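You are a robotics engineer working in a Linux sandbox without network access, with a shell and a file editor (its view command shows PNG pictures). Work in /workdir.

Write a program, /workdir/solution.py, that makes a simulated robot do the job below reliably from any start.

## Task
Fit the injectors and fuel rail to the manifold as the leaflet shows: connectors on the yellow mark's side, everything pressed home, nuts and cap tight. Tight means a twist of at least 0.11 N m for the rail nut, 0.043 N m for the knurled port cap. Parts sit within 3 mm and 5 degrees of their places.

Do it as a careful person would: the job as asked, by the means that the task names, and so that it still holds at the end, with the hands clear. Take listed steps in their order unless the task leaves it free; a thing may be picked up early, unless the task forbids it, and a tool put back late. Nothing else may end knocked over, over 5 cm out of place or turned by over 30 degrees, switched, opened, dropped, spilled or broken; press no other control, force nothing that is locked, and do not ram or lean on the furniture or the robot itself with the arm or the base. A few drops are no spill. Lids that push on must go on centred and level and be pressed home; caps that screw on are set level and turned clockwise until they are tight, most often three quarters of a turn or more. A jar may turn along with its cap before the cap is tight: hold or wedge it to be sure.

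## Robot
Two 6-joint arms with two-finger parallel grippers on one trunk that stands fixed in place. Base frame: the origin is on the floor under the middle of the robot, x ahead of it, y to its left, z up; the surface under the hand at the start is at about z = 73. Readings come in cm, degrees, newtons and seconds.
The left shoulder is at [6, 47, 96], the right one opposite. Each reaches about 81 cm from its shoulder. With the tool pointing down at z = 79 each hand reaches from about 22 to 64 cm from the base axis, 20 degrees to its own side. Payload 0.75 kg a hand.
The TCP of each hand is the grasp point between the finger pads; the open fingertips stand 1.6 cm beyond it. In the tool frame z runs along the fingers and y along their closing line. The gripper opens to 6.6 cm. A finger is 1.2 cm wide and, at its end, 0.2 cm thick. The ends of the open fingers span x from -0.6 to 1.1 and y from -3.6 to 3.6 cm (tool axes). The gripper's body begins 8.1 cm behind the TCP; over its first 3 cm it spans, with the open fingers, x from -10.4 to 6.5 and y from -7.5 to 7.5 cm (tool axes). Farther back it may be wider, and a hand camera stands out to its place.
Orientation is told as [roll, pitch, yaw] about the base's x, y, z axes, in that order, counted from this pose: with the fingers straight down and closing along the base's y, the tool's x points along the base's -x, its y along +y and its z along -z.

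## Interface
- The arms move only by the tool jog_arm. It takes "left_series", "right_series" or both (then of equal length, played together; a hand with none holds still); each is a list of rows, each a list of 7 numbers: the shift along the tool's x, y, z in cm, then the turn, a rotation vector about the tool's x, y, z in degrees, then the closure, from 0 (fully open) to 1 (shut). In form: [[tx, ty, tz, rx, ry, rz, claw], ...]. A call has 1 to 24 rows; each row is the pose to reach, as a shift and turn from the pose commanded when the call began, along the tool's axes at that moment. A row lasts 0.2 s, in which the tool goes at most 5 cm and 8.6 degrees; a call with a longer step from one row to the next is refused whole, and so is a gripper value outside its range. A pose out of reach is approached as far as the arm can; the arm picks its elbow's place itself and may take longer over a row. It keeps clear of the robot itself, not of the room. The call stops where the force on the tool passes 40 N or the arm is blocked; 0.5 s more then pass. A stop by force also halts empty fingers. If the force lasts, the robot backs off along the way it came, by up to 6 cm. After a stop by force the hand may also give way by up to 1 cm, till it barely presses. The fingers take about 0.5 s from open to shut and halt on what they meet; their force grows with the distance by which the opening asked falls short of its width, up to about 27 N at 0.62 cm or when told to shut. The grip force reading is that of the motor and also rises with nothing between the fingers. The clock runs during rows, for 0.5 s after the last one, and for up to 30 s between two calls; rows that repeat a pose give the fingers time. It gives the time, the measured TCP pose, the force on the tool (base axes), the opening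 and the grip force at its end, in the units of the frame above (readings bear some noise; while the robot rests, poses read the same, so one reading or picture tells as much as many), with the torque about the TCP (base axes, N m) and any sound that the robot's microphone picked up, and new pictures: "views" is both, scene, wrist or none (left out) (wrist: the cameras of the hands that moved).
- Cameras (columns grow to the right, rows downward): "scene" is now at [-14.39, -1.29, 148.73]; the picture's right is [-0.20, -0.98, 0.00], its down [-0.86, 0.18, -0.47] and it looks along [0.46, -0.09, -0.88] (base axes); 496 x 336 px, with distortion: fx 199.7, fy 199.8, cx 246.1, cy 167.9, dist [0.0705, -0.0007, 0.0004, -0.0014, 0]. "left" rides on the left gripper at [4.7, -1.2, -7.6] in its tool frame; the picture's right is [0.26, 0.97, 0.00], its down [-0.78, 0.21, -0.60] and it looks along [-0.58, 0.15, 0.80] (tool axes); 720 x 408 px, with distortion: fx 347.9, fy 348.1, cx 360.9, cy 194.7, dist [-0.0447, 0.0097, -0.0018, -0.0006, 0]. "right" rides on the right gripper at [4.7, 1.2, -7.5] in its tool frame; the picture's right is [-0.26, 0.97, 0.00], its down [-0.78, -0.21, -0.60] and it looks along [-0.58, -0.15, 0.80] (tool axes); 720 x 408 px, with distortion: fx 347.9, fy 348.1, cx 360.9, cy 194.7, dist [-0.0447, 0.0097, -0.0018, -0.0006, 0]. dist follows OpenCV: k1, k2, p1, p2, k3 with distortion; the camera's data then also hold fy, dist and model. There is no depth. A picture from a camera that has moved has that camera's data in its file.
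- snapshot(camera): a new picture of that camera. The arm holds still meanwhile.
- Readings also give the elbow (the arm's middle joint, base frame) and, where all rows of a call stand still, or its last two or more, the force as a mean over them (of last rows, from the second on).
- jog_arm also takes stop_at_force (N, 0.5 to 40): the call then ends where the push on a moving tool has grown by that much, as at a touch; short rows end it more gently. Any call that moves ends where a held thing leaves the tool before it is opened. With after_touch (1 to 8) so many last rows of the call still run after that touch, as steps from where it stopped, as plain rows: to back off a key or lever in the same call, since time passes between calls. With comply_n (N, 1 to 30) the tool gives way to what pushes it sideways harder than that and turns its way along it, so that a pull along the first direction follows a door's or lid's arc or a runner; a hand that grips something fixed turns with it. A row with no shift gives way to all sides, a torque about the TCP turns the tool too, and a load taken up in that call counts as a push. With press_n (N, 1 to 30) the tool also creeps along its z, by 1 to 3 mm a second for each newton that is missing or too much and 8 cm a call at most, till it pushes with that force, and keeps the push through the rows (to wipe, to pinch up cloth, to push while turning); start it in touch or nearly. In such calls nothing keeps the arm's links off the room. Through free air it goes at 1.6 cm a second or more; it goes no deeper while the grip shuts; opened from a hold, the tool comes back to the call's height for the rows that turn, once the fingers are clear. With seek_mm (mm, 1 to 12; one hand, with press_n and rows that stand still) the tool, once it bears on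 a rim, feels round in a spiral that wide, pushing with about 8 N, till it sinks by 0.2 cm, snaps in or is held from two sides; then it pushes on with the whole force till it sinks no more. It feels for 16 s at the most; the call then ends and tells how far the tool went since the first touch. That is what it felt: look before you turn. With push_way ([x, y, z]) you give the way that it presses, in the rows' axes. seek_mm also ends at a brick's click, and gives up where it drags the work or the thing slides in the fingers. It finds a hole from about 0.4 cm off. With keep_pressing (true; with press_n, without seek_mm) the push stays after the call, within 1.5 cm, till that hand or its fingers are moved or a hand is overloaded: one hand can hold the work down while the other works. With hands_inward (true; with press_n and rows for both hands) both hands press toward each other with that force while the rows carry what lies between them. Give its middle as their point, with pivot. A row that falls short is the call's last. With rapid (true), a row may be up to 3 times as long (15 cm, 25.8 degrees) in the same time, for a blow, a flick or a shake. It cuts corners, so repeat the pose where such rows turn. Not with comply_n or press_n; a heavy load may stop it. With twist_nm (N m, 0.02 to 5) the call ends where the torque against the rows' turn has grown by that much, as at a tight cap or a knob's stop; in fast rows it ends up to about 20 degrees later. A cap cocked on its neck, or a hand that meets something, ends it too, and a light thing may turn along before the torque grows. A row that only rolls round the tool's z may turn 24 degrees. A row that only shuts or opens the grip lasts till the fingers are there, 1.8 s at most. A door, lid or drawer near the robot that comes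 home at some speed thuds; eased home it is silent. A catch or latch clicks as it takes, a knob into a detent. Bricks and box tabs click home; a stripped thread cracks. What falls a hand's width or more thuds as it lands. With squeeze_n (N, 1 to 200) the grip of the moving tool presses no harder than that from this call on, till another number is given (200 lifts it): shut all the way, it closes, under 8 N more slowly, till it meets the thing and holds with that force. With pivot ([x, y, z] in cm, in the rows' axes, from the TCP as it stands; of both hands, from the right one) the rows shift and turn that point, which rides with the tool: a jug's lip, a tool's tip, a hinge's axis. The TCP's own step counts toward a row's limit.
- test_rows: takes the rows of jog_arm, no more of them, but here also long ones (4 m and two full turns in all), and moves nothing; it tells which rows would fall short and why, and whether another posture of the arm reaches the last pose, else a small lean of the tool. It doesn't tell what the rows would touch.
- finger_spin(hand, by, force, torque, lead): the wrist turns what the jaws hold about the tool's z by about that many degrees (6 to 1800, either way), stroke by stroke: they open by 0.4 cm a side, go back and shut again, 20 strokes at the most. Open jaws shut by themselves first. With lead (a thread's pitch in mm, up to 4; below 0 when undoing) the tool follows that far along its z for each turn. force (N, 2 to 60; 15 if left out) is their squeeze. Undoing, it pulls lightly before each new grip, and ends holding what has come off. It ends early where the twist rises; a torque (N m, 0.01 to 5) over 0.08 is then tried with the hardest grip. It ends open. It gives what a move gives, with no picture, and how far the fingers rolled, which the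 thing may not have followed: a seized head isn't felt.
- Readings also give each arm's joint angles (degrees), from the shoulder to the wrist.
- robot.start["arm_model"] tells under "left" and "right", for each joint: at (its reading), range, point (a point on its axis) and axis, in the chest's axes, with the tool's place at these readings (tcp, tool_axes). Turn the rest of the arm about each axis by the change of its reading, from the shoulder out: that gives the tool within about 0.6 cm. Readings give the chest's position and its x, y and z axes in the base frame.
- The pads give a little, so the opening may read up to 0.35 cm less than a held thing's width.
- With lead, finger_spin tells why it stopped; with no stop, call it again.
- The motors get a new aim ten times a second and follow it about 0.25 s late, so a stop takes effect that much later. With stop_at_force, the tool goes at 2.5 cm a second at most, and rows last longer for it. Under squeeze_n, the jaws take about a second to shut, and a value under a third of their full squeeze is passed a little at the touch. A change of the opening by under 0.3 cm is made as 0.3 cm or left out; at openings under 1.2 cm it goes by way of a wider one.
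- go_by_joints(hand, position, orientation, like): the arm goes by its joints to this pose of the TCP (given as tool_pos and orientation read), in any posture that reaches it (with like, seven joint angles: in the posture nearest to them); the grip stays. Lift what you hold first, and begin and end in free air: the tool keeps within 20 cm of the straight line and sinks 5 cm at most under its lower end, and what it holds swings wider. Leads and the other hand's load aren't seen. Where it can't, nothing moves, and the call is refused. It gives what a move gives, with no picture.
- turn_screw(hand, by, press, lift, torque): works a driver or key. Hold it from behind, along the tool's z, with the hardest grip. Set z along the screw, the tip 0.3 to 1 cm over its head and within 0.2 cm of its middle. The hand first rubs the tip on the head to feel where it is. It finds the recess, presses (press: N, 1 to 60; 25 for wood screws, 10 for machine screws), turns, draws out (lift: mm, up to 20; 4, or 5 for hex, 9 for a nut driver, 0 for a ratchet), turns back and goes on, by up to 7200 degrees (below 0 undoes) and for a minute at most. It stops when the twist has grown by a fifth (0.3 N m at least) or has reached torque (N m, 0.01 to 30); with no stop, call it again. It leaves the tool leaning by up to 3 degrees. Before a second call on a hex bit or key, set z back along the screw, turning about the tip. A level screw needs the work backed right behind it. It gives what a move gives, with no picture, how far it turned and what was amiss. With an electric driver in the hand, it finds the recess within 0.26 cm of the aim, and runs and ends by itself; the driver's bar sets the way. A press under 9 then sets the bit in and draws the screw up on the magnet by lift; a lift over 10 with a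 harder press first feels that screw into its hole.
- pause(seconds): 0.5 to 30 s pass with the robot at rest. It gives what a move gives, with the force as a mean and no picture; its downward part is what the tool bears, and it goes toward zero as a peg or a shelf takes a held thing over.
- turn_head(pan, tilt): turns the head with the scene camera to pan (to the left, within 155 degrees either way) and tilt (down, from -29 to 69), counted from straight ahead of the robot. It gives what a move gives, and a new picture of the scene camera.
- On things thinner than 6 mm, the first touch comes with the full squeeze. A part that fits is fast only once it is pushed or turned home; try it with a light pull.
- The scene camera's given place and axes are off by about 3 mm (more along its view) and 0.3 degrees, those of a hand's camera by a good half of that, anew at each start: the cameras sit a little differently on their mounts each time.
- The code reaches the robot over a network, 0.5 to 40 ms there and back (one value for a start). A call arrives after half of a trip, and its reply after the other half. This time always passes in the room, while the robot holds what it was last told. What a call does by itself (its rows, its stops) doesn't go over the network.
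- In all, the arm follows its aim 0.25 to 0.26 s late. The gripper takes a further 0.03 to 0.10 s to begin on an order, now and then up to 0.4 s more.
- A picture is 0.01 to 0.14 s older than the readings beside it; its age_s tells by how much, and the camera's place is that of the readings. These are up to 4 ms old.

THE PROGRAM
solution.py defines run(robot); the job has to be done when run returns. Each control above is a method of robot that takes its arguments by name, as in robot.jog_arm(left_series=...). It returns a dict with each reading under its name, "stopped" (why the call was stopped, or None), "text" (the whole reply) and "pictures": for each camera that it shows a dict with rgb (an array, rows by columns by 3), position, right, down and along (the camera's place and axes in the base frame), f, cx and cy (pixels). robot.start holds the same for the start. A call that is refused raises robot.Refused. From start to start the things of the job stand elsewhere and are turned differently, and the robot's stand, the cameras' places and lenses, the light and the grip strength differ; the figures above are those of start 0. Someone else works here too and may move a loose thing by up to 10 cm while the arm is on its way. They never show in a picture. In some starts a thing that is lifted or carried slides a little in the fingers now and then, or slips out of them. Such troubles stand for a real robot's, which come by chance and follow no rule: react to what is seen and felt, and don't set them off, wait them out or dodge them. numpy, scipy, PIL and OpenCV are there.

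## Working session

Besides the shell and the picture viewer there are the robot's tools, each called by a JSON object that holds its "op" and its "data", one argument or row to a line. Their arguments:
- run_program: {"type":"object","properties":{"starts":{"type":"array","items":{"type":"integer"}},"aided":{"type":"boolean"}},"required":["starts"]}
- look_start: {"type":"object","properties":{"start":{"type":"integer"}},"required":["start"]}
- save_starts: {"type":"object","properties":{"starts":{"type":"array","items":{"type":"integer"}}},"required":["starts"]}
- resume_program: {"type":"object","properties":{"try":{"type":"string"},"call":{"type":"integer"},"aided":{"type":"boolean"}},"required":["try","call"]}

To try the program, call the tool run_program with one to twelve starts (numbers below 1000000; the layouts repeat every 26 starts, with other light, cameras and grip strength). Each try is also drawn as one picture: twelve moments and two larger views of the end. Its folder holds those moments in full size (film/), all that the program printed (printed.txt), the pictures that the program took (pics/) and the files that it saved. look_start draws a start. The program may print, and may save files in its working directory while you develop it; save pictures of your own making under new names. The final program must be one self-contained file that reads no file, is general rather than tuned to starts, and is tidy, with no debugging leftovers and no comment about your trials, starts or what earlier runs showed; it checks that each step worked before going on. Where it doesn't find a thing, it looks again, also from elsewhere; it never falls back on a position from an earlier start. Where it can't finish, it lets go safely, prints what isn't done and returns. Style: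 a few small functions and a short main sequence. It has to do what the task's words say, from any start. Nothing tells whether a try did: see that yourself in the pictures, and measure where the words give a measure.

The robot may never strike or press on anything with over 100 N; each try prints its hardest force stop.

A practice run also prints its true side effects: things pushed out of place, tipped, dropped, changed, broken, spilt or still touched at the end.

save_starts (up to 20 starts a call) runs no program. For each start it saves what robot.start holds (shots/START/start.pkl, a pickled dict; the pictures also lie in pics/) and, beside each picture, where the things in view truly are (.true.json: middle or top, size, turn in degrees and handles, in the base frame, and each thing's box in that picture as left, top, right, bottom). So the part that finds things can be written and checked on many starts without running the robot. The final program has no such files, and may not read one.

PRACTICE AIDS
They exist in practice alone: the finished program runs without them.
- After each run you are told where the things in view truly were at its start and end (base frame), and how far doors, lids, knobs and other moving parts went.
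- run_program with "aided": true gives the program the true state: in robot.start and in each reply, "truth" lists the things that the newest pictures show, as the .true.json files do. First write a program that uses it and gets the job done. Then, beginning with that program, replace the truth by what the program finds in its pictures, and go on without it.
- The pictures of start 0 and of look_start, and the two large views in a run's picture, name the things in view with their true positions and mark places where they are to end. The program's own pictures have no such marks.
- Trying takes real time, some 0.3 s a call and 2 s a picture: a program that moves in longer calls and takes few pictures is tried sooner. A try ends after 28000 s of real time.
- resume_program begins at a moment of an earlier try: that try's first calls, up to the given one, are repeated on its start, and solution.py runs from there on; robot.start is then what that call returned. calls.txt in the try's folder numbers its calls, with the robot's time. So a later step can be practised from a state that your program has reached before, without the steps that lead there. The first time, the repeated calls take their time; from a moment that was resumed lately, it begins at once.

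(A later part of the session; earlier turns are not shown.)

```bash
cd /workdir && cat src/c_* src/e_*
```

```text
# ---------------------------------------------------------------- pictures

# Each colour as ranges of log(red / green), log(blue / green) and log brightness against the table.
COLOURS = {
    "table": ((-0.9, -0.1), (0.1, 0.6), (-0.95, 0.4)),
    "light": ((-0.1, 0.15), (-0.2, 0.08), (-0.25, 2)),
    "white": ((-0.1, 0.15), (-0.2, 0.08), (-0.1, 2)),
    "grey": ((-0.11, 0.2), (-0.2, 0.1), (-1.2, 2)),
    "dark": ((-0.6, 0.25), (-0.2, 0.5), (-4, -0.6)),
    "glossy": ((-0.11, 0.2), (-0.2, 0.12), (-4, 0.5)),
    "red": ((0.45, 3), (-0.15, 0.4), (-4, 1)),
    "orange": ((0.45, 2), (-1.2, -0.12), (-2.5, 1)),
    "brass": ((-0.1, 0.4), (-2, -0.2), (-2, 2)),
    "wood": ((0.05, 0.35), (-0.6, -0.15), (-1, 1)),
    "yellow": ((-0.05, 0.35), (-3, -0.35), (-0.6, 2)),
    "green": ((-2, -0.2), (-0.8, -0.05), (-2.5, 1)),
    "blue": ((-3, -0.4), (0.4, 2), (-1.6, 0.2)),
}
TABLE_TINT = np.array([0.82, 1.0, 1.21])


class View:
    """A picture with its camera's pose, and a mask of what the robot's own fingers leave free."""

    def __init__(self, picture):
        self.rgb = picture["rgb"]
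        self.focus, self.centre = np.array([picture["f"], picture["fy"]]), np.array([picture["cx"], picture["cy"]])
        self.dist = np.array(picture["dist"], float)
        self.pose = at(picture["position"])
        axes = np.transpose([picture["right"], picture["down"], picture["along"]])
        self.pose[:3, :3] = Rotation.from_matrix(axes).as_matrix()
        self.free = np.ones(self.rgb.shape[:2], np.uint8)

    @property
    def eye(self):
        return self.pose[:3, 3]

    @property
    @lru_cache(6)
    def smooth(self):
        return cv2.GaussianBlur(np.float32(255 * np.linspace(0, 1, 256) ** 0.8)[self.rgb], (0, 0), 0.8)

    @property
    @lru_cache(3)
    def edge_maps(self):
        """For each of eight directions, a blurred map of the edges across it."""
        gx, gy = cv2.Sobel(self.smooth, -1, 1, 0) / 8, cv2.Sobel(self.smooth, -1, 0, 1) / 8
        xx, xy, yy = (np.einsum("ijk,ijk->ij", a, b) for a, b in ((gx, gx), (gx, gy), (gy, gy)))
        slopes = [np.sqrt(np.abs(c * c * xx + 2 * c * s * xy + s * s * yy))
                  for c, s in np.float32(rz(np.arange(8) * 22.5)[:, :2, 0])]
        edges = np.maximum(slopes - 1.5 * np.roll(slopes, 4, 0), 0)
        maps = [cv2.GaussianBlur(edge / (edge + 4) * self.free, (0, 0), 2.5) for edge in edges]
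        return np.array([near - cv2.blur(near, (31, 31)) for near in maps])

    @cached_property
    def colours(self):
        """For each pixel, one bit for each colour that it has."""
        rgb = cv2.GaussianBlur(self.rgb.astype(np.float32), (0, 0), 0.7) + 4
        r, g, b = rgb.transpose(2, 0, 1)
        table = (b > 1.25 * r) & (g > 1.05 * r) & (b > 1.05 * g) & (b > 70) & (self.free > 0)
        tint = np.median(rgb[table], 0) if table.sum() > 3000 else 140 * TABLE_TINT
        r, g, b = np.log(rgb * np.float32(TABLE_TINT / tint)).transpose(2, 0, 1)
        hues = np.dstack([r - g, b - g, g])
        return sum(np.uint16(cv2.inRange(hues, *zip(*ranges)) & 1) << k for k, ranges in enumerate(COLOURS.values()))

    def shows(self, colour):
        return np.uint8(self.colours >> list(COLOURS).index(colour) & 1)

    def project(self, points):
        p = (points - self.eye) @ self.pose[:3, :3]
        x, y = np.moveaxis(np.clip(p[..., :2] / np.maximum(p[..., 2:], 0.2), -2, 2), -1, 0)
        k1, k2, p1, p2, _ = self.dist
        r = x * x + y * y
        k = 1 + k1 * r + k2 * r * r + 2 * (p1 * y + p2 * x)
        return np.stack([x * k + p2 * r, y * k + p1 * r], -1) * self.focus + self.centre

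    def on_level(self, pixels, z):
        """Where the rays through the pixels reach this height."""
        flat = cv2.undistortPoints(((pixels - self.centre) / self.focus).reshape(-1, 1, 2), np.eye(3), self.dist)
        rays = np.c_[flat[:, 0], np.ones(len(flat))] @ self.pose[:3, :3].T
        return self.eye + rays * (z - self.eye[2]) / np.minimum(rays[:, 2:], -1e-3)

    def cells(self, pixels):
        """Row and column of each pixel, and whether it is free to see."""
        size = np.array(self.free.shape[::-1])
        u, v = np.moveaxis(np.clip(pixels + 0.5, 0, size - 1).astype(int), -1, 0)
        return v, u, (self.free[v, u] > 0) & ((pixels > 2) & (pixels < size - 3)).all(-1)

    def sees(self, points):
        return self.cells(self.project(points))[2]

    def without(self, hulls, T):
        """The mask of free pixels, less the outlines of these convex bodies at this pose."""
        free = self.free.copy()
        for corners in hulls:
            outline = cv2.convexHull(self.project(carry(T, corners)).round().astype(np.int32))
            cv2.fillPoly(free, [outline], 0)
            cv2.polylines(free, [outline], True, 0, 5)
        return free

    def outline(self, shape, T, blockers=(), anywhere=False):
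        """The shape's visible edge points, their pixels and the edges' normals in the picture."""
        points, ways = shape.edges(carry(inv(T), self.eye))
        points, ways = carry(T, points), ways @ T[:3, :3].T
        pixels = self.project(points)
        tangents = self.project(points + 0.01 * ways) - pixels
        length = np.linalg.norm(tangents, axis=1) * apart(points, self.eye) * 100 / self.focus[0]
        seen = (self.cells(pixels)[2] | anywhere) & (length > 0.1 + np.arange(len(points)) * 0.5 % 0.81)
        seen[seen] = ~hidden(points[seen], self.eye, blockers)
        return points[seen], pixels[seen], unit(tangents[seen])[:, ::-1] * (1, -1)

    def steps(self, pixels, normals, reach):
        """Offsets and strengths of the colour steps met along each normal."""
        offsets = np.arange(-reach - 1, reach + 1.1, 0.5)
        profile, image = 0, self.smooth
        for aside in (-1.2, 0, 1.2):
            start = pixels + aside * normals[:, ::-1] * (1, -1)
            line = (start[:, None] + normals[:, None] * offsets[:, None]).astype(np.float32)
            profile = profile + cv2.remap(image, line, None, cv2.INTER_LINEAR, borderMode=cv2.BORDER_REPLICATE)
        slope = np.linalg.norm(profile[:, 2:] - profile[:, :-2], axis=2) / 5.2
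        before, here, after = slope[:, :-2], slope[:, 1:-1], slope[:, 2:]
        peak = (here >= before) & (here > after) & (here > 2)
        nudge = 0.25 * (before - after) / np.minimum(before - 2 * here + after, -1e-6)
        return offsets[2:-2] + np.where(peak, nudge, 0), np.where(peak, here / (here + 6), 0)

    def flow(self, points, pivot):
        """How far the points move in the picture for each unit of a twist about the pivot."""
        moved = carry(twist(0.01 * np.eye(6), pivot), points)
        return np.moveaxis(self.project(moved) - self.project(points), 0, -1) * 100


def hidden(points, eye, things, grow=-0.03):
    result = np.zeros(len(points), bool)
    for thing in things:
        back = inv(thing.pose)
        result |= thing.shape.hides(carry(back, points), carry(back, eye), grow)
    return result


def fit_edges(views, shape, T, doubt, pivot=None, blockers=(), reaches=(8, 4, 3)):
    """Move the shape's edges onto those in the pictures; gives the pose and the share that matches.

    doubt tells how far the pose may be off, in degrees and cm: one figure each, or three.
    """
    pivot = carry(T, shape.middle) if pivot is None else pivot
    prior, x = np.diag(np.repeat(doubt, 6 // len(doubt)) ** -2.0), np.zeros(6)
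    for reach in reaches:
        found = []
        for view in views:
            points, pixels, normals = view.outline(shape, twist(x, pivot) @ T, blockers)
            if len(points) > 5:
                flow = np.einsum("ni,nij->nj", normals, view.flow(points, pivot + x[3:]))
                found.append((*view.steps(pixels, normals, reach), flow))
        if not found:
            return T, 0.0
        offsets, strengths, flow = map(np.concatenate, zip(*found))
        dx = np.zeros(6)
        for blur in np.geomspace(reach / 2, max(reach / 5, 0.7), 6):
            weights = strengths * np.exp(-0.5 * ((offsets - (flow @ dx)[:, None]) / blur) ** 2)
            total = weights.sum(1)
            match = total / (total + 0.15)
            pull = flow.T * match / (4 * blur ** 2)
            dx = np.linalg.solve(pull @ flow + prior, pull @ ((weights * offsets).sum(1) / (total + 1e-9)) - prior @ x)
        x += dx
    return twist(x, pivot) @ T, match.sum() / max(len(match), 40)


def edge_scores(view, shape, poses):
    """How well the shape's edges match the picture at each of many poses near the first."""
    points, _, normals = view.outline(shape, poses[0], anywhere=True)
    pick = RANDOM.permutation(len(points))[:400]
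    bins = np.round(np.arctan2(normals[pick, 1], normals[pick, 0]) * 8 / np.pi).astype(int) % 8
    v, u, seen = view.cells(view.project(carry(poses @ inv(poses[0]), points[pick])))
    return (view.edge_maps[bins, v, u] * seen).sum(1) / (len(pick) + 20)


def colour_scores(views, shape, poses, exact=False):
    """How well the shape's colours fill its outline, and end there, at each pose: from -1 to 1.

    Only an exact score takes account of how the shape hides itself.
    """
    points, normals, colours = (a[:1200 if exact else 240] for a in shape.skin)
    total = count = 0
    for view in views:
        eyes = carry(inv(poses), view.eye)[:, None]
        facing = (unit(eyes - points) * normals).sum(-1)
        rim = (np.abs(facing) < 0.2) & (colours > 0)
        weights = np.where(rim, 0.6, np.maximum(facing, 0))
        halo = max(1.5 * shape.step, 2.5 * apart(eyes[0, 0], points[0]) / view.focus[0])
        probes = points + halo * rim[..., None] * normals
        if exact:
            weights = weights * ~shape.hides(probes + rim[..., None] * (probes - eyes), eyes)
        v, u, seen = view.cells(view.project(carry(poses, probes)))
        bits = view.colours[v, u]
        match = (bits >> colours & 1) - ((bits & 1) == (colours > 0))
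        total += (weights * seen * match * np.where(rim, -1, 1)).sum(1)
        count += (weights * np.maximum(seen, 0.1 if exact else 0.5)).sum(1)
    return total / count


def search(views, shape, poses, doubt, floor=TABLE):
    """Start from many poses and breed the one whose colours match best, above the floor."""
    for scale in (1, 0.7, 0.5, 0.3, 0.2, 0.1):
        sunk = np.maximum(floor - 0.1 - carry(poses, shape.corners)[..., 2].min(1), 0)
        scores = colour_scores(views, shape, poses) - 0.5 * sunk
        best = poses[np.argsort(-scores)[:15]]
        parents = np.repeat(best, 15, 0)
        x = RANDOM.normal(size=(len(parents), 6)) * np.repeat(doubt, 6 // len(doubt)) * scale
        poses = np.concatenate([best, twist(x, carry(parents, shape.middle)) @ parents])
    return best[0], scores.max()


# ---------------------------------------------------------------- an arm with its hand and camera

LIMITS = np.array([(-120, 120), (-95, 68), (24, 170), (-135, 135), (10, 122), (-172, 172)])
PLAY = np.array([0.12, 0.9, 0.35, 0.15, 0.2, 0.15])      # how far each joint trails its aim
STIFFNESS = np.array([1, 4, 3.3, 0.45, 1.2, 0.2])      # N m for each degree
UPPER_ARM, FOREARM, HAND = at(5.955, 0, 30), at(0, 0, 30), at(0, 0, 19.98)
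WIDE = 6.6
TOUCH = 11      # an upward force that the joints' friction does not explain


def finger_hulls(opening):
    """Convex pieces of the two fingers, as the hand's camera sees them."""
    blade = [(0.87, 0.04, 1.78), (-0.12, 0, 1.66), (-2.54, 0.67, -5), (2.07, 2.95, -4.5), (-2.54, 3.5, -5),
             (2.4, 0.6, -4.5)]
    hump = [(x, y, z) for x, z in ((3.2, -4.9), (3.5, -5.7), (3, -6.7), (0, -7), (0, -5)) for y in (0.6, 3)]
    return [np.add(piece, (0, opening / 2, 0)) * (1, side, 1) for piece in (blade, hump) for side in (1, -1)]


def finger_shape(opening):
    s = Shape(0.15)
    for a, b, c, d in (blade[:4] for blade in finger_hulls(opening)[:2]):
        for start, end in ((a, b), (b, b + 0.7 * (c - b)), (a, a + 0.6 * (d - a))):
            s.line(start, end)
    return s


@lru_cache
def hand_balls(opening):
    """Balls that fill the hand, with a margin that grows away from the fingertips: their middles and radii."""
    balls = []
    for back in (0.1, 0.4, 0.7, 1.1, 1.6, 2.2, 3, 4, 5.2, 6.4, 7.6):
        k = min(back, 5.7)
        r = 0.08 + 0.18 * k
        for x, side in product(np.linspace(-0.06 - 0.23 * k, 0.81 + 0.13 * k, 3), (1, -1)):
            balls.append((x, side * (opening / 2 + r + 0.06 * k), TIP_Z - back, r + 0.06 * k))
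    balls += [(x, y, -8.4, 2.1) for x, y in product((-1, 0.6), np.linspace(-6.5, 6.5, 8))]      # the fingers' bar
    balls += [(x, y, -11.3, 3) for x, y in product((-9.4, -7, -4, -1), (-1, 1))]       # the motor and its bracket
    balls += [(x, y, -8.2, 2) for x, y in product((3, 5.4), (-1.2, 1.2))]       # the camera
    balls += [(0, 0, z, 5) for z in (-15.5, -18, -21)]      # the wrist
    return np.array(balls)[:, :3], np.array(balls)[:, 3]


class Arm:
    def __init__(self, robot, side, things, sounds):
        self.robot, self.side, self.things, self.sounds = robot, side, things, sounds
        self.sign = 1 if side == "left" else -1
        self.shoulder = np.array([6, 47 * self.sign, 96.0])
        self.errors = np.zeros(18)      # of the joints' zeros, the shoulder's place and the tool's
        self.sightings = []
        self.opening, self.is_shut, self.held, self.grip = WIDE, False, None, EYE
        self.read(robot.start)
        self.aim = self.read_pose
        self.mount = inv(self.read_pose) @ View(robot.start["pictures"][side]).pose

    # ------------------------------------------------ kinematics

    def forward(self, q, errors=np.zeros(18)):
        a = np.moveaxis(q + errors[:6], -1, 0)
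        return (at(self.shoulder) @ twist(errors[6:12]) @ rz(a[0]) @ ry(a[1]) @ UPPER_ARM @ ry(a[2]) @ FOREARM
                @ rz(a[3]) @ ry(a[4]) @ rz(a[5]) @ HAND @ twist(errors[12:]))

    def backward(self, T, errors=np.zeros(18)):
        """Joint angles for a pose; where it is out of reach, the elbow comes out straight."""
        T = inv(at(self.shoulder) @ twist(errors[6:12])) @ T @ inv(HAND @ twist(errors[12:]))
        x, y, z = np.moveaxis(T[..., :3, 3], -1, 0)
        upper, crook, fore = np.hypot(5.955, 30), np.arctan2(5.955, 30), FOREARM[2, 3]
        bend = np.arccos(np.clip((x * x + y * y + z * z - upper ** 2 - fore ** 2) / (2 * upper * fore), -1, 1))
        rise = np.arctan2(np.hypot(x, y), z) - np.arctan2(fore * np.sin(bend), upper + fore * np.cos(bend))
        q = [np.degrees(a) for a in (np.arctan2(y, x), rise - crook, bend + crook)]
        M = ry(-q[1] - q[2]) @ rz(-q[0]) @ T
        q += [np.degrees(np.arctan2(M[..., 1, 2], M[..., 0, 2])), tilt_of(M),
              np.degrees(np.arctan2(M[..., 2, 1], -M[..., 2, 0]))]
        return np.stack(q, -1) - errors[:6]

    def joints(self, T):
        return self.backward(T, self.errors)

    def margin(self, T):
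        """Degrees left to the nearest joint limit; negative if the pose cannot be taken."""
        q = self.joints(T)
        return np.minimum(q - LIMITS[:, 0], LIMITS[:, 1] - q).min(-1)

    @property
    def pose(self):
        return self.forward(self.q, self.errors)

    def room(self, poses, opening=None, skip=(), cap=3.0):
        """The gap that the hand, with what it holds, has at each pose."""
        points, radii = hand_balls(round(self.opening if opening is None else opening, 1))
        if self.held and self.held not in skip:
            load = carry(inv(self.grip), self.held.shape.skin[0][:80])
            points, radii = np.r_[points, load], np.r_[radii, np.zeros(len(load))]
        things = [t for t in self.things if t is not self.held and t not in skip]
        return clearance(things, carry(poses, points), radii, cap)

    # ------------------------------------------------ moves

    def read(self, reply):
        self.reply = reply
        roll, pitch, yaw = reply[self.side + "_orientation"]
        self.read_pose = at(reply[self.side + "_tool_pos"]) @ rz(yaw) @ ry(pitch) @ rx(roll) @ DOWN
        self.q = self.backward(self.read_pose)
        self.width, self.force = reply[self.side + "_grip_width"], np.array(reply[self.side + "_contact_force"])
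        self.sounds += [line for line in reply["text"].splitlines() if line.startswith("heard")]

    def send(self, aims, **options):
        """One call that takes the commanded pose through these aims."""
        claw = 1.0 if self.is_shut else 1 - self.opening / WIDE
        steps = inv(self.aim) @ aims
        rows = np.c_[steps[:, :3, 3], rotation_of(steps), np.full(len(aims), claw)]
        self.read(self.robot.jog_arm(**{self.side + "_series": rows.tolist()}, **options))
        self.aim = self.read_pose if self.reply["stopped"] else aims[-1]
        if self.held:
            self.held.pose = self.pose @ inv(self.grip)
            if self.width < 0.55 * self.opening:
                lost, self.held = self.held, None
                raise Trouble(f"the {lost.kind.name} slipped from the fingers")

    def nudge(self, *shifts, **options):
        """Shift the commanded pose, row by row, without turning it."""
        self.send(at(np.array(shifts)) @ self.aim, **options)

    def follow(self, path, pace=3.5, **options):
        """Take the joints along a dense path, with each aim a little ahead to make up for friction."""
        aims, changes = [self.backward(self.aim)], np.diff(np.r_[[self.q], path], axis=0)
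        lead = aims[0] - self.q
        for q, change in zip(path, changes):
            lead = np.clip(lead + 12 * PLAY * change, -PLAY, PLAY)
            aims.append(q + lead)
        poses = self.forward(np.array(aims))
        steps = inv(poses[:-1]) @ poses[1:]
        effort = np.cumsum(np.maximum(np.linalg.norm(steps[:, :3, 3], axis=1) / pace,
                                      np.linalg.norm(rotation_of(steps), axis=1) / min(7.5, 4 * pace)))
        marks = np.linspace(0, effort[-1], int(effort[-1]) + 2)[1:]
        aims = np.array([np.interp(marks, np.r_[0, effort], joint) for joint in np.transpose(aims)]).T
        for part in np.array_split(self.forward(aims), (len(aims) + 23) // 24):
            self.send(part, **options)
            if self.reply["stopped"] and "twist_nm" in options:
                return
            if self.reply["stopped"]:
                raise Trouble(f"the {self.side} arm was stopped: {self.reply['stopped']}")
        self.aim = self.forward(aims[-1] + 0.5 * (np.abs(lead) == PLAY) * (self.q - path[-1]))

    def slide(self, T, pace=1.5, **options):
        """Move the tool in a straight line."""
        start, share = self.pose, np.linspace(0, 1, 21)[1:, None]
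        way = np.r_[rotation_of(T @ inv(start)), T[:3, 3] - start[:3, 3]]
        path = twist(share * way, start[:3, 3]) @ start
        if self.margin(path).min() < min(self.margin(start), 0) - 6:
            raise Trouble(f"the {self.side} arm cannot reach that far")
        self.follow(self.joints(path), pace, **options)

    def settle(self, T, within=0.07):
        """Come down to the pose again and again, each joint from one side, till the readings agree with it.

        Where the hand bears on something, it stays just above that.
        """
        if apart(self.pose[:3, 3], T[:3, 3]) > 0.9 or np.abs(self.joints(T) - self.q).max() > 3:
            self.slide(T)
        trail = []  # dbg
        for gain in (0.9, 0.5, 0.4, 0.3, 0.3):
            goal = self.joints(T)
            side = np.where(self.joints(lifted(-1, T)) > goal - 0.03, 1, -1)
            back = side * (2 * PLAY + (0.3, 0.7, 0.4, 0.3, 0.3, 0.2))
            self.send(self.forward(goal + side * PLAY - np.outer((1, 1, 0.4, 0), back)))
            miss = (self.pose - T)[:3, 3]
            trail.append(-self.force[2] if self.force[2] > TOUCH else np.linalg.norm(miss * (1, 1, 0.5)))  # dbg
            if self.force[2] > TOUCH or self.reply["stopped"]:
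                T = lifted(miss[2] + 0.1, T)
                continue
            self.aim = at(gain * miss) @ self.aim
            if np.linalg.norm(miss * (1, 1, 0.5)) < within:
                break
        note("settle" if trail[-1] < 2 * within and min(trail) > 0 else "UNSETTLED", np.array(trail))

    def push(self, point, force, give):
        """Push straight down at a point of the hand or its load, which may sink by give, or till something snaps.

        Gives the lowest height that the tool has reached.
        """
        start, aim, idle = self.pose, self.backward(self.aim), np.clip(self.force[2], 2, 6)
        levers = np.degrees(carry(self.forward(self.q + 0.01 * np.eye(6), self.errors) @ inv(start), point) - point)
        wanted, sounds, lowest = 0, len(self.sounds), start[2, 3]
        trail = []  # dbg
        for _ in range(12):
            wanted += min(4, force + idle - self.force[2])
            sunk = np.clip(start[2, 3] - self.pose[2, 3] + 0.15, 0, give)
            level = aim + self.joints(lifted(-sunk, start)) - self.joints(start)
            self.send(self.forward(np.tile(level - wanted * levers[:, 2] / STIFFNESS, (3, 1))))
            trail.append((round(self.force[2] - idle), start[2, 3] - self.pose[2, 3]))  # dbg
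            lowest = min(lowest, self.pose[2, 3])
            is_hard = self.force[2] - idle > force - 1 or np.linalg.norm(self.force) > 35
            if is_hard or self.reply["stopped"] or len(self.sounds) > sounds:
                break
        note("push", idle, *np.array(trail).T, (self.pose - start)[:2, 3], self.force)
        if not self.reply["stopped"]:
            self.send(self.forward(level - np.outer((0.6, 0.2, 0), wanted * levers[:, 2] / STIFFNESS)))
        return lowest

    def travel(self, T, opening=None):
        """Rise clear of things, then go to a pose by the joints, lifting the arm over whatever is in the way."""
        opening = opening or self.opening
        rises = lifted(np.arange(0, 13, 1.5), self.pose)
        rises = rises[:max(1, np.argmin(np.r_[self.margin(rises) > -3, False]))]
        k = self.room(rises, max(self.opening, opening), cap=1.5).round(2).argmax()
        if k:
            self.slide(rises[k])
        goal, lift = self.joints(T), np.array([0, -7, 0, 0, 0, 0])
        need = min(2.5, *self.room(np.array([self.pose, T]), opening)) - 0.2
        routes = []
        for up, down in sorted(product(range(6), repeat=2), key=sum):
            stops = [self.q, self.q + up * lift, goal + down * lift, goal]
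            path = np.concatenate([np.linspace(a, b, int(np.abs(b - a).max() / 1.5) + 2)[1:]
                                   for a, b in zip(stops, stops[1:])])
            routes.append((self.room(self.forward(path, self.errors), opening).min(), path))
            if routes[-1][0] > need:
                break
        room, path = max(routes, key=lambda route: route[0])
        note("travel room", room, need) if room < 1 else 0
        if room < min(need, 0.3):
            raise Trouble(f"the {self.side} arm has no free way")
        self.opening = opening
        self.follow(path, 2.5 if self.held else 3.5)
        if apart(self.pose[:3, 3], T[:3, 3]) > 3:
            raise Trouble(f"the {self.side} arm fell short of its goal")

    def swing(self, centre, angle, rise=0.0, **options):
        """Turn the tool about the upright line through a point."""
        share = np.linspace(0, 1, 25)[1:, None]
        self.follow(self.joints(twist(share * (0, 0, angle, 0, 0, rise), centre) @ self.pose), 2, **options)

    def fingers(self, opening, squeeze=200):
        """Open to this width, or with 0 shut with this force."""
        self.opening, self.is_shut = opening or self.opening, not opening
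        self.send(np.array([self.aim] * 4), squeeze_n=squeeze)
        self.opening = opening or self.width

    def effort(self, poses, opening, skip=()):
        """How awkward it is to work at each tool pose; infinite if it cannot be done."""
        cost = np.full(poses.shape[:-2], np.inf)
        good = poses[..., 2, 2] < -0.5
        T = poses[good]
        margin = np.min([self.margin(T), self.margin(lifted(3, T)), self.margin(T @ at(0, 0, -5))], 0)
        room = np.where(margin > 0, 0.4, -1)
        for back in (0, 4):
            left = room > -0.5
            if left.any():
                room[left] = np.minimum(room[left], self.room(T[left] @ at(0, 0, -back), opening, skip, 0.4))
        cramped = np.select([room < -0.5, room < -0.15], [np.inf, 6]) + 8 * (0.4 - room) ** 2
        cost[good] = np.maximum(1 - margin / 20, 0) ** 2 + cramped
        return cost

    def stroke_effort(self, poses, opening, skip, count):
        """The worst effort on the way from each pose through the next count poses, which go round in a circle."""
        cost = self.effort(poses, opening, skip)
        if count:
            q = self.joints(poses)
            cost += (np.abs(np.roll(q, -1, -3) - q).max(-1) / 45) ** 4
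        return np.max([np.roll(cost, -k, -2) for k in range(count + 1)], 0)

    def park(self):
        self.travel(at(27, 55 * self.sign, 103) @ DOWN, WIDE)

    # ------------------------------------------------ looking

    def snap(self):
        """A picture by the hand's camera, once the arm has come to rest."""
        self.read(self.robot.pause(seconds=0.5))
        view = View(self.robot.snapshot(camera=self.side)["pictures"][self.side])
        view.pose = self.pose @ self.mount
        view.free = view.without(finger_hulls(self.width), self.pose)
        view.q = self.q
        return view

    def views_from(self, T):
        """A picture from this pose, or none if the hand does not get there."""
        try:
            self.travel(T, WIDE)
        except Trouble as trouble:
            note("no view", trouble)
            return []
        return [self.snap()]

    def viewpoints(self, point, distance, least_room=2.5):
        """Tool poses from which the camera has the point in clear sight, just past the fingertips."""
        lean, aside, roll = grid((-20, 0, 18, 35, 50), (-20, 0, 20), range(-180, 180, 45))
        toward = point - self.shoulder
        poses = rz(np.degrees(np.arctan2(toward[1], toward[0]))) @ ry(-lean) @ rx(aside) @ DOWN @ rz(roll)
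        eye = self.mount[:3, 3]
        poses = at(point) @ poses @ at(-eye - distance * unit((PAD_X, 0, 3.0) - eye))
        eyes = carry(poses, eye)
        poses = poses[(self.margin(poses) > 8) & (unit(eyes - point)[:, 2] > 0.55)]
        if len(poses):
            poses = poses[self.room(poses, WIDE, cap=least_room + 1) > least_room]
        return poses

    def fit_mount(self, views):
        """Find how the camera truly sits on the hand, from where it shows the open fingers."""
        for view in views:
            view.pose, view.free = self.mount, np.ones_like(view.free)
        fingers, _ = fit_edges(views, finger_shape(WIDE), EYE, (0.17, 0.17), self.mount[:3, 3],
                               reaches=(24, 16, 10, 6, 4, 3))
        self.mount = inv(fingers) @ self.mount

    def sight(self, view, manifold):
        """Learn the arm's errors from where a picture shows the manifold."""
        T, tool, known = manifold.pose, self.forward(view.q, self.errors)[:3, 3], len(self.sightings)
        view.pose = self.forward(view.q, self.errors) @ self.mount
        if known < 4:
            turns = np.r_[[(0, 0, 0)], grid(*[np.linspace(-8, 8, 21)] * 3).T] / (1 if known < 2 else 2)
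            poses = at(tool) @ turn(turns) @ at(-tool) @ T
            T = poses[edge_scores(view, manifold.shape, poses).argmax()]
        T, match = fit_edges([view], manifold.shape, T, (2, 0.7), tool, reaches=(12, 8, 5, 3, 3))
        points = view.outline(manifold.shape, T)[0]
        if match < 0.5 or len(points) < 200:
            return
        points = points[RANDOM.permutation(len(points))[:20]]
        self.sightings.append((view.q, carry(manifold.pose @ inv(T), points), unit(carry(inv(view.pose), points))))
        q, points, rays = map(np.array, zip(*self.sightings))
        doubt = np.repeat((1, 4, 0.5, 1.5, 0.1, 0.15), 3)

        def misfit(errors):
            seen = unit(carry(inv(self.forward(q, errors) @ self.mount), points))
            return np.r_[(seen - rays).ravel() / 0.005, errors / doubt]

        self.errors = least_squares(misfit, self.errors, loss="soft_l1").x
```

```bash
cd /workdir && cat src/f_* src/g_*
```

```text
# ---------------------------------------------------------------- getting to know the bench

class Bench:
    """The robot, its arms and all that it knows to be on the table."""

    def __init__(self, robot):
        self.robot, self.things, self.sounds = robot, [base_plate()], []
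        self.arms = [Arm(robot, side, self.things, self.sounds) for side in ("left", "right")]
        self.table = None       # the bounds of the table top
        self.busy = None        # the arm that is over the table
        self.work = None        # the part that is being fitted

    def all(self, kind):
        return [thing for thing in self.things if thing.kind is kind]

    def others(self, thing):
        return [other for other in self.things if other is not thing]

    @property
    def manifold(self):
        return self.all(MANIFOLD)[0]

    def inset(self, points):
        """How far each point lies inside the table's edge."""
        return np.minimum(points[..., :2] - self.table[0], self.table[1] - points[..., :2]).min(-1)

    def use(self, arm):
        """Only one arm is over the table at a time."""
        if self.busy not in (None, arm):
            self.busy.park()
        self.busy = arm
        return arm

    def overview(self):
        """Find the big things with the head's camera."""
        for arm in self.arms:
            arm.park()
        for pan, tilt in ((0, 50), (-12, 44), (12, 56)):
            views = [View(self.robot.turn_head(pan=pan, tilt=tilt)["pictures"]["scene"])]
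            T, match = find_manifold(views)
            if match > 0.56:
                self.things.append(Thing(MANIFOLD, T, True))
                L, score = find_leaflet(views, self.manifold)
                note("overview", T[:3, 3], match, L[:3, 3], yaw_of(L), score)
                self.things.append(Thing(LEAFLET, L, True))
                self.table = find_table(views[0])
                return
        raise Trouble("the manifold was not found")

    def calibrate(self, arm):
        """Look at the manifold in many postures, to learn where the hand truly is."""
        self.use(arm)
        targets = carry(self.manifold.pose, grid((2,), (0, 6 * arm.sign), (4,)).T)
        postures = arm.joints(np.concatenate([arm.viewpoints(target, 30, 6) for target in targets]))
        q = postures * (1, 1, 1, 1.5, 1.5, 0.7)
        novelty, views = 1000 - apart(q, np.median(q, 0)), []
        for _ in range(18):
            k = novelty.argmax()
            novelty = np.minimum(novelty, apart(q, q[k]))
            for view in arm.views_from(arm.forward(postures[k], arm.errors)):
                if not views:
                    arm.fit_mount([arm.snap()])
                arm.sight(view, self.manifold)
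                views.append(view)
            if len(arm.sightings) == 9:
                break
        else:
            raise Trouble(f"the {arm.side} camera does not make out the manifold")
        note(arm.side, len(views), arm.errors[:12])
        for view in views:
            view.pose = arm.forward(view.q, arm.errors) @ arm.mount
        return views

    def scan(self, arm):
        """Pictures that show this arm's half of the table twice over."""
        self.use(arm)
        cells = grid(np.arange(23, 78, 3), np.arange(0, 62, 3) * arm.sign, (TABLE + 1,)).T
        cells = cells[(apart(cells[:, :2], arm.shoulder[:2]) < 78) & (self.inset(cells) > -4)]
        cells = RANDOM.permutation(cells[clearance(self.things, cells[:, None], np.zeros(1)) > 0.5])
        poses = np.concatenate([arm.viewpoints(cell, 34) for cell in cells[::9]])
        probe, views = arm.snap(), []

        def shown(camera):
            probe.pose = camera
            return probe.sees(cells) & (apart(cells, probe.eye) < 50) & (unit(probe.eye - cells)[:, 2] > 0.5)

        sights = np.array([shown(T @ arm.mount) for T in poses])
        counts = np.zeros(len(cells))
        for _ in range(12):
            gains = sights @ np.select([counts == 0, counts == 1], [1, 0.4])
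            k = gains.argmax()
            if gains[k] < 5:
                break
            for view in arm.views_from(poses[k]):
                views.append(view)
                counts += shown(view.pose) & ~hidden(cells, view.eye, self.things)
            sights[apart(poses[:, :3, 3], poses[k, :3, 3]) < 6] = False
        return views

    def survey(self):
        self.overview()
        views = [view for arm in self.arms for view in self.calibrate(arm) + self.scan(arm)]
        for kind in LOOSE:
            find(kind, views, self.things)

    def look(self, point, distance, skip=None, count=2):
        """Close pictures of a point from different sides, by the arm that is nearest to it."""
        for arm in sorted(self.arms, key=lambda a: apart(a.shoulder, point) - 12 * (a is self.busy)):
            poses = arm.viewpoints(point, distance)
            eyes = carry(poses, arm.mount[:3, 3])
            clear = np.array([not hidden(point[None], eye, self.others(skip), 0.4)[0] for eye in eyes], bool)
            if clear.sum() > 3 or len(poses) > 20:
                break
        else:
            return self.look(point, distance + 5, skip, count) if distance < 40 else []
        self.use(arm)
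        rays, views = unit(eyes - point), []
        cost = 100 * (1 - rays[:, 2]) + 200 * ~clear
        for _ in range(count):
            k = (cost + 0.3 * np.abs(arm.joints(poses) - arm.q).max(1)).argmin()
            views += arm.views_from(poses[k])
            cost += 300 * np.maximum(0.6 - apart(rays, rays[k]), 0)
        return views

    def inspect(self, thing):
        """Look closely at a loose thing to learn its pose; tells whether it is there."""
        kind, fits = thing.kind, []
        views = self.look(thing.middle, 14 + 0.5 * kind.size, thing)
        while len(fits) < 3 and all(score < 0.3 for _, score in fits):
            fits.append(locate(kind, views, carry(thing.pose, kind.patch.mean(0)), self.others(thing)))
        T, score = max(fits, key=score_of)
        if score > 0.19:
            thing.pose = T
        note("inspect", kind.name, np.array([f[1] for f in fits]), T[:3, 3], tilt_of(T), tell(thing))
        return score > 0.19

    def seek(self, kind, near):
        """A loose thing of this kind; one that is not where it was is sought nearby, then all over the table."""
        views, mistakes = [], []
        for _ in range(5):
            if all(thing.fitted for thing in self.all(kind)):
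                views = views or [view for arm in self.arms for view in self.scan(arm)]
                find(kind, views, self.things, mistakes[1:])
            loose = [thing for thing in self.all(kind) if not thing.fitted]
            if not loose:
                break
            thing = min(loose, key=lambda t: (t.setbacks, t is not self.work, apart(t.middle, near)))
            if self.inspect(thing):
                return thing
            self.things.remove(thing)
            find(kind, self.look(np.r_[thing.middle[:2], TABLE + 1], 30, count=3), self.things, mistakes)
            mistakes.append(thing)
        raise Trouble(f"no loose {kind.name} was found")


# ---------------------------------------------------------------- choosing arm and grip

SPINS = rz(np.arange(0, -360, -15))


@dataclass
class Move:
    arm: Arm
    width: float
    source: np.ndarray      # the thing's pose now; a round thing may count as turned about its axis
    grip: np.ndarray
    target: np.ndarray
    is_last: bool = True


def efforts(arms, thing, poses, grips, count=0):
    """The effort for each pose of the thing, each arm and each grip."""
    costs = np.empty(poses.shape[:-2] + (len(arms), len(grips)))
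    for (a, arm), width in product(enumerate(arms), set(grips.width)):
        alike = grips.width == width
        costs[..., a, alike] = arm.stroke_effort(poses[..., None, :, :] @ grips.pose[alike], width + SLACK, [thing], count)
    return costs + (grips.skew / 28) ** 2


def odd_grips(arms, thing, poses):
    """The easiest of many grips that pinch a thing askew, for where square ones lack room or reach."""
    def easiest(grips, count):
        return grips[np.argsort(efforts(arms, thing, poses, grips).min((0, 1)))[:count]]

    holds = []
    for _ in range(20):
        grips = thing.kind.grips[RANDOM.integers(len(thing.kind.grips), size=6000 // len(poses))]
        change = twist(RANDOM.uniform(-1, 1, (len(grips), 6)) * (32, 8, 32, 0.1, 0, 0.1), (PAD_X, 0, 1.1))
        grips.pose, grips.skew, grips.is_spare = grips.pose @ change, np.degrees(np.arccos(change[:, 1, 1])), True
        holds.append(easiest(grips, 50))
    return easiest(thing.kind.keeping_clear(holds), 30)


def stopovers(bench, thing, rests):
    """Free places where the thing could be put down on the table."""
    kind, n = thing.kind, 1500
    places = RANDOM.uniform((25, -45, 0), (60, 45, 0), (n, 3)) * RANDOM.choice([(1, 1, 1), (1, 0.3, 1)], n)
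    poses = at(places) @ kind.strewn(n, rests)
    points = carry(poses, kind.shape.skin[0][:60])
    free = clearance(bench.others(thing), points * (1, 1, 0) + (TABLE + 1.5) * UP, np.zeros(60), floor=-99) > 2.4
    may_roll = kind.is_round & (tilt_of(poses) > 10)
    return poses[free & (bench.inset(points).min(1) > 2.5 + 6 * may_roll)][:60 if kind.is_round else 150]


def is_cramped(arms, thing, obstacle):
    """Whether this further obstacle would leave no good way to take the thing."""
    grips, poses = thing.kind.grips, thing.pose @ SPINS
    tools = (poses[:, None] @ grips.pose)[efforts(arms, thing, poses, grips).min(1) < 4]
    points, radii = hand_balls(grips.width[0] + SLACK)
    return not len(tools) or clearance([obstacle], carry(tools, points), radii, floor=-99).max() < 1


def plan(bench, thing, seat, stroke=0, by_table=False):
    """The next move that brings the thing to its seat, by way of the table if need be.

    From the seat, the hand is to have room for a clockwise stroke of so many degrees.
    """
    def least(poses, count=0, extra=0.0):
        """For each row of poses, each arm and each grip: the least effort, and the pose that has it."""
        costs = efforts(arms, thing, poses, grips, count) + np.reshape(extra, (-1, 1, 1))
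        costs += RANDOM.uniform(0, 0.3 * thing.setbacks, costs.shape)
        return costs.min(1), costs.argmin(1)

    arms, kind, grips = bench.arms, thing.kind, thing.kind.grips
    spins = SPINS if kind.is_round else EYE[None]
    ways = spins if kind is RAIL else SPINS
    to_turn = np.sqrt(np.abs(yaw_of(ways))) / 10 * (kind is INJECTOR)
    here, there = (thing.pose @ spins)[None], (seat @ ways)[None]
    if least(here)[0].min() > 2 and kind is not RAIL:
        grips = np.concatenate([grips, odd_grips(arms, thing, here[0])]).view(np.recarray)
    (take, take_as), (put, put_as) = least(here), least(there, stroke // 15, to_turn)
    pads = carry(grips.pose, (PAD_X, 0, 1.2))
    fuss = (0.3 * np.abs(pads[:, 1]) + 0.05 * pads[:, 1] ** 2) * (kind is RAIL)
    sight = unit(carry(grips.pose, arms[0].mount[:3, 3]) - pads)[:, 2]
    slant = 1 + grips.pose[:, 2, 2] + 5 * np.abs(sight - (0.9 if kind is INJECTOR else 1))
    put = np.where(grips.is_spare, np.inf, put + fuss + slant * (2 if stroke else 1))
    if by_table or (take + put).min() > put.min() + 3:
        stops = stopovers(bench, thing, kind.rests[:2])[:, None] @ spins[::2]
        costs, costs_as = least(stops)
        costs, onward = costs + fuss, put[0]
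        for _ in range(3):
            values = 3 + (costs + onward).min((1, 2), initial=30 if by_table else np.inf)[:, None, None]
            onward = np.minimum(put[0], (costs + values).min(0, initial=np.inf))
        put, put_as, there = np.r_[put, costs + values], np.r_[put_as, costs_as], [*there, *stops]
        put[0] = np.inf if by_table else put[0]
    total = take + put
    k, a, g = np.unravel_index(total.argmin(), total.shape)
    if np.isinf(total.min()):
        raise Trouble(f"there is no way to get hold of the {kind.name}")
    note("plan", kind.name, arms[a].side, "direct" if k == 0 else "relay", "cost", take[0, a, g], put[k, a, g], "pitch", 180 - tilt_of(grips.pose[g]), "top", bool(grips.pose[g][2, 0] > 0), "hold", f"w{grips.width[g]:.2f}s{grips.skew[g]:.0f}")
    source, target = here[0, take_as[0, a, g]], there[k][put_as[k, a, g]]
    return Move(arms[a], grips.width[g], source, grips.pose[g], target, k == 0)


def plan_aside(bench, arm):
    """A pose on the table in which the held thing can be put down, at rest if the grip allows it."""
    hanging = turn(rotation_of(DOWN @ inv(arm.grip)))
    for rests in (arm.held.kind.rests[:1], arm.held.kind.rests[:2], [hanging]):
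        spins = SPINS if arm.held.kind.is_round else EYE
        stops = (stopovers(bench, arm.held, rests)[:, None] @ spins).reshape(-1, 4, 4)
        costs = arm.effort(stops @ arm.grip, arm.opening + SLACK, [arm.held])
        if np.any(costs < 5):
            return stops[(costs + 0.02 * apart(stops[:, :3, 3], arm.held.middle)).argmin()]
    raise Trouble(f"there is no room to put down the {arm.held.kind.name}")


def plan_stroke(bench, thing, angle):
    """A grip from which an upright thing can be turned by this angle or a good part of it, and that part."""
    grips = thing.kind.holds[0]
    grips = grips[(grips.pose[:, 2, 2] < -0.65) & (np.abs(grips.pose[:, 1, 1]) > 0.99)]
    poses = at(thing.pose[:3, 3]) @ SPINS[::-1 if angle > 0 else 1]
    extra = 0.5 * (1 + grips.pose[:, 2, 2]) + [[0.1 * (arm is not bench.busy)] for arm in bench.arms]
    for count in range(min(8, int(abs(angle) / 15) + 1), 0, -1):
        costs = efforts(bench.arms, thing, poses, grips, count) + extra
        if costs.min() < 0.5 + 3 / count:
            k, a, g = np.unravel_index(costs.argmin(), costs.shape)
            note("plan stroke", bench.arms[a].side, costs.min(), 180 - tilt_of(grips.pose[g]), count)
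            move = Move(bench.arms[a], grips.width[g], thing.pose, inv(thing.pose) @ poses[k] @ grips.pose[g], thing.pose)
            return move, np.clip(angle, -15 * count, 15 * count)
    raise Trouble(f"no hand has room to turn the {thing.kind.name}")
```

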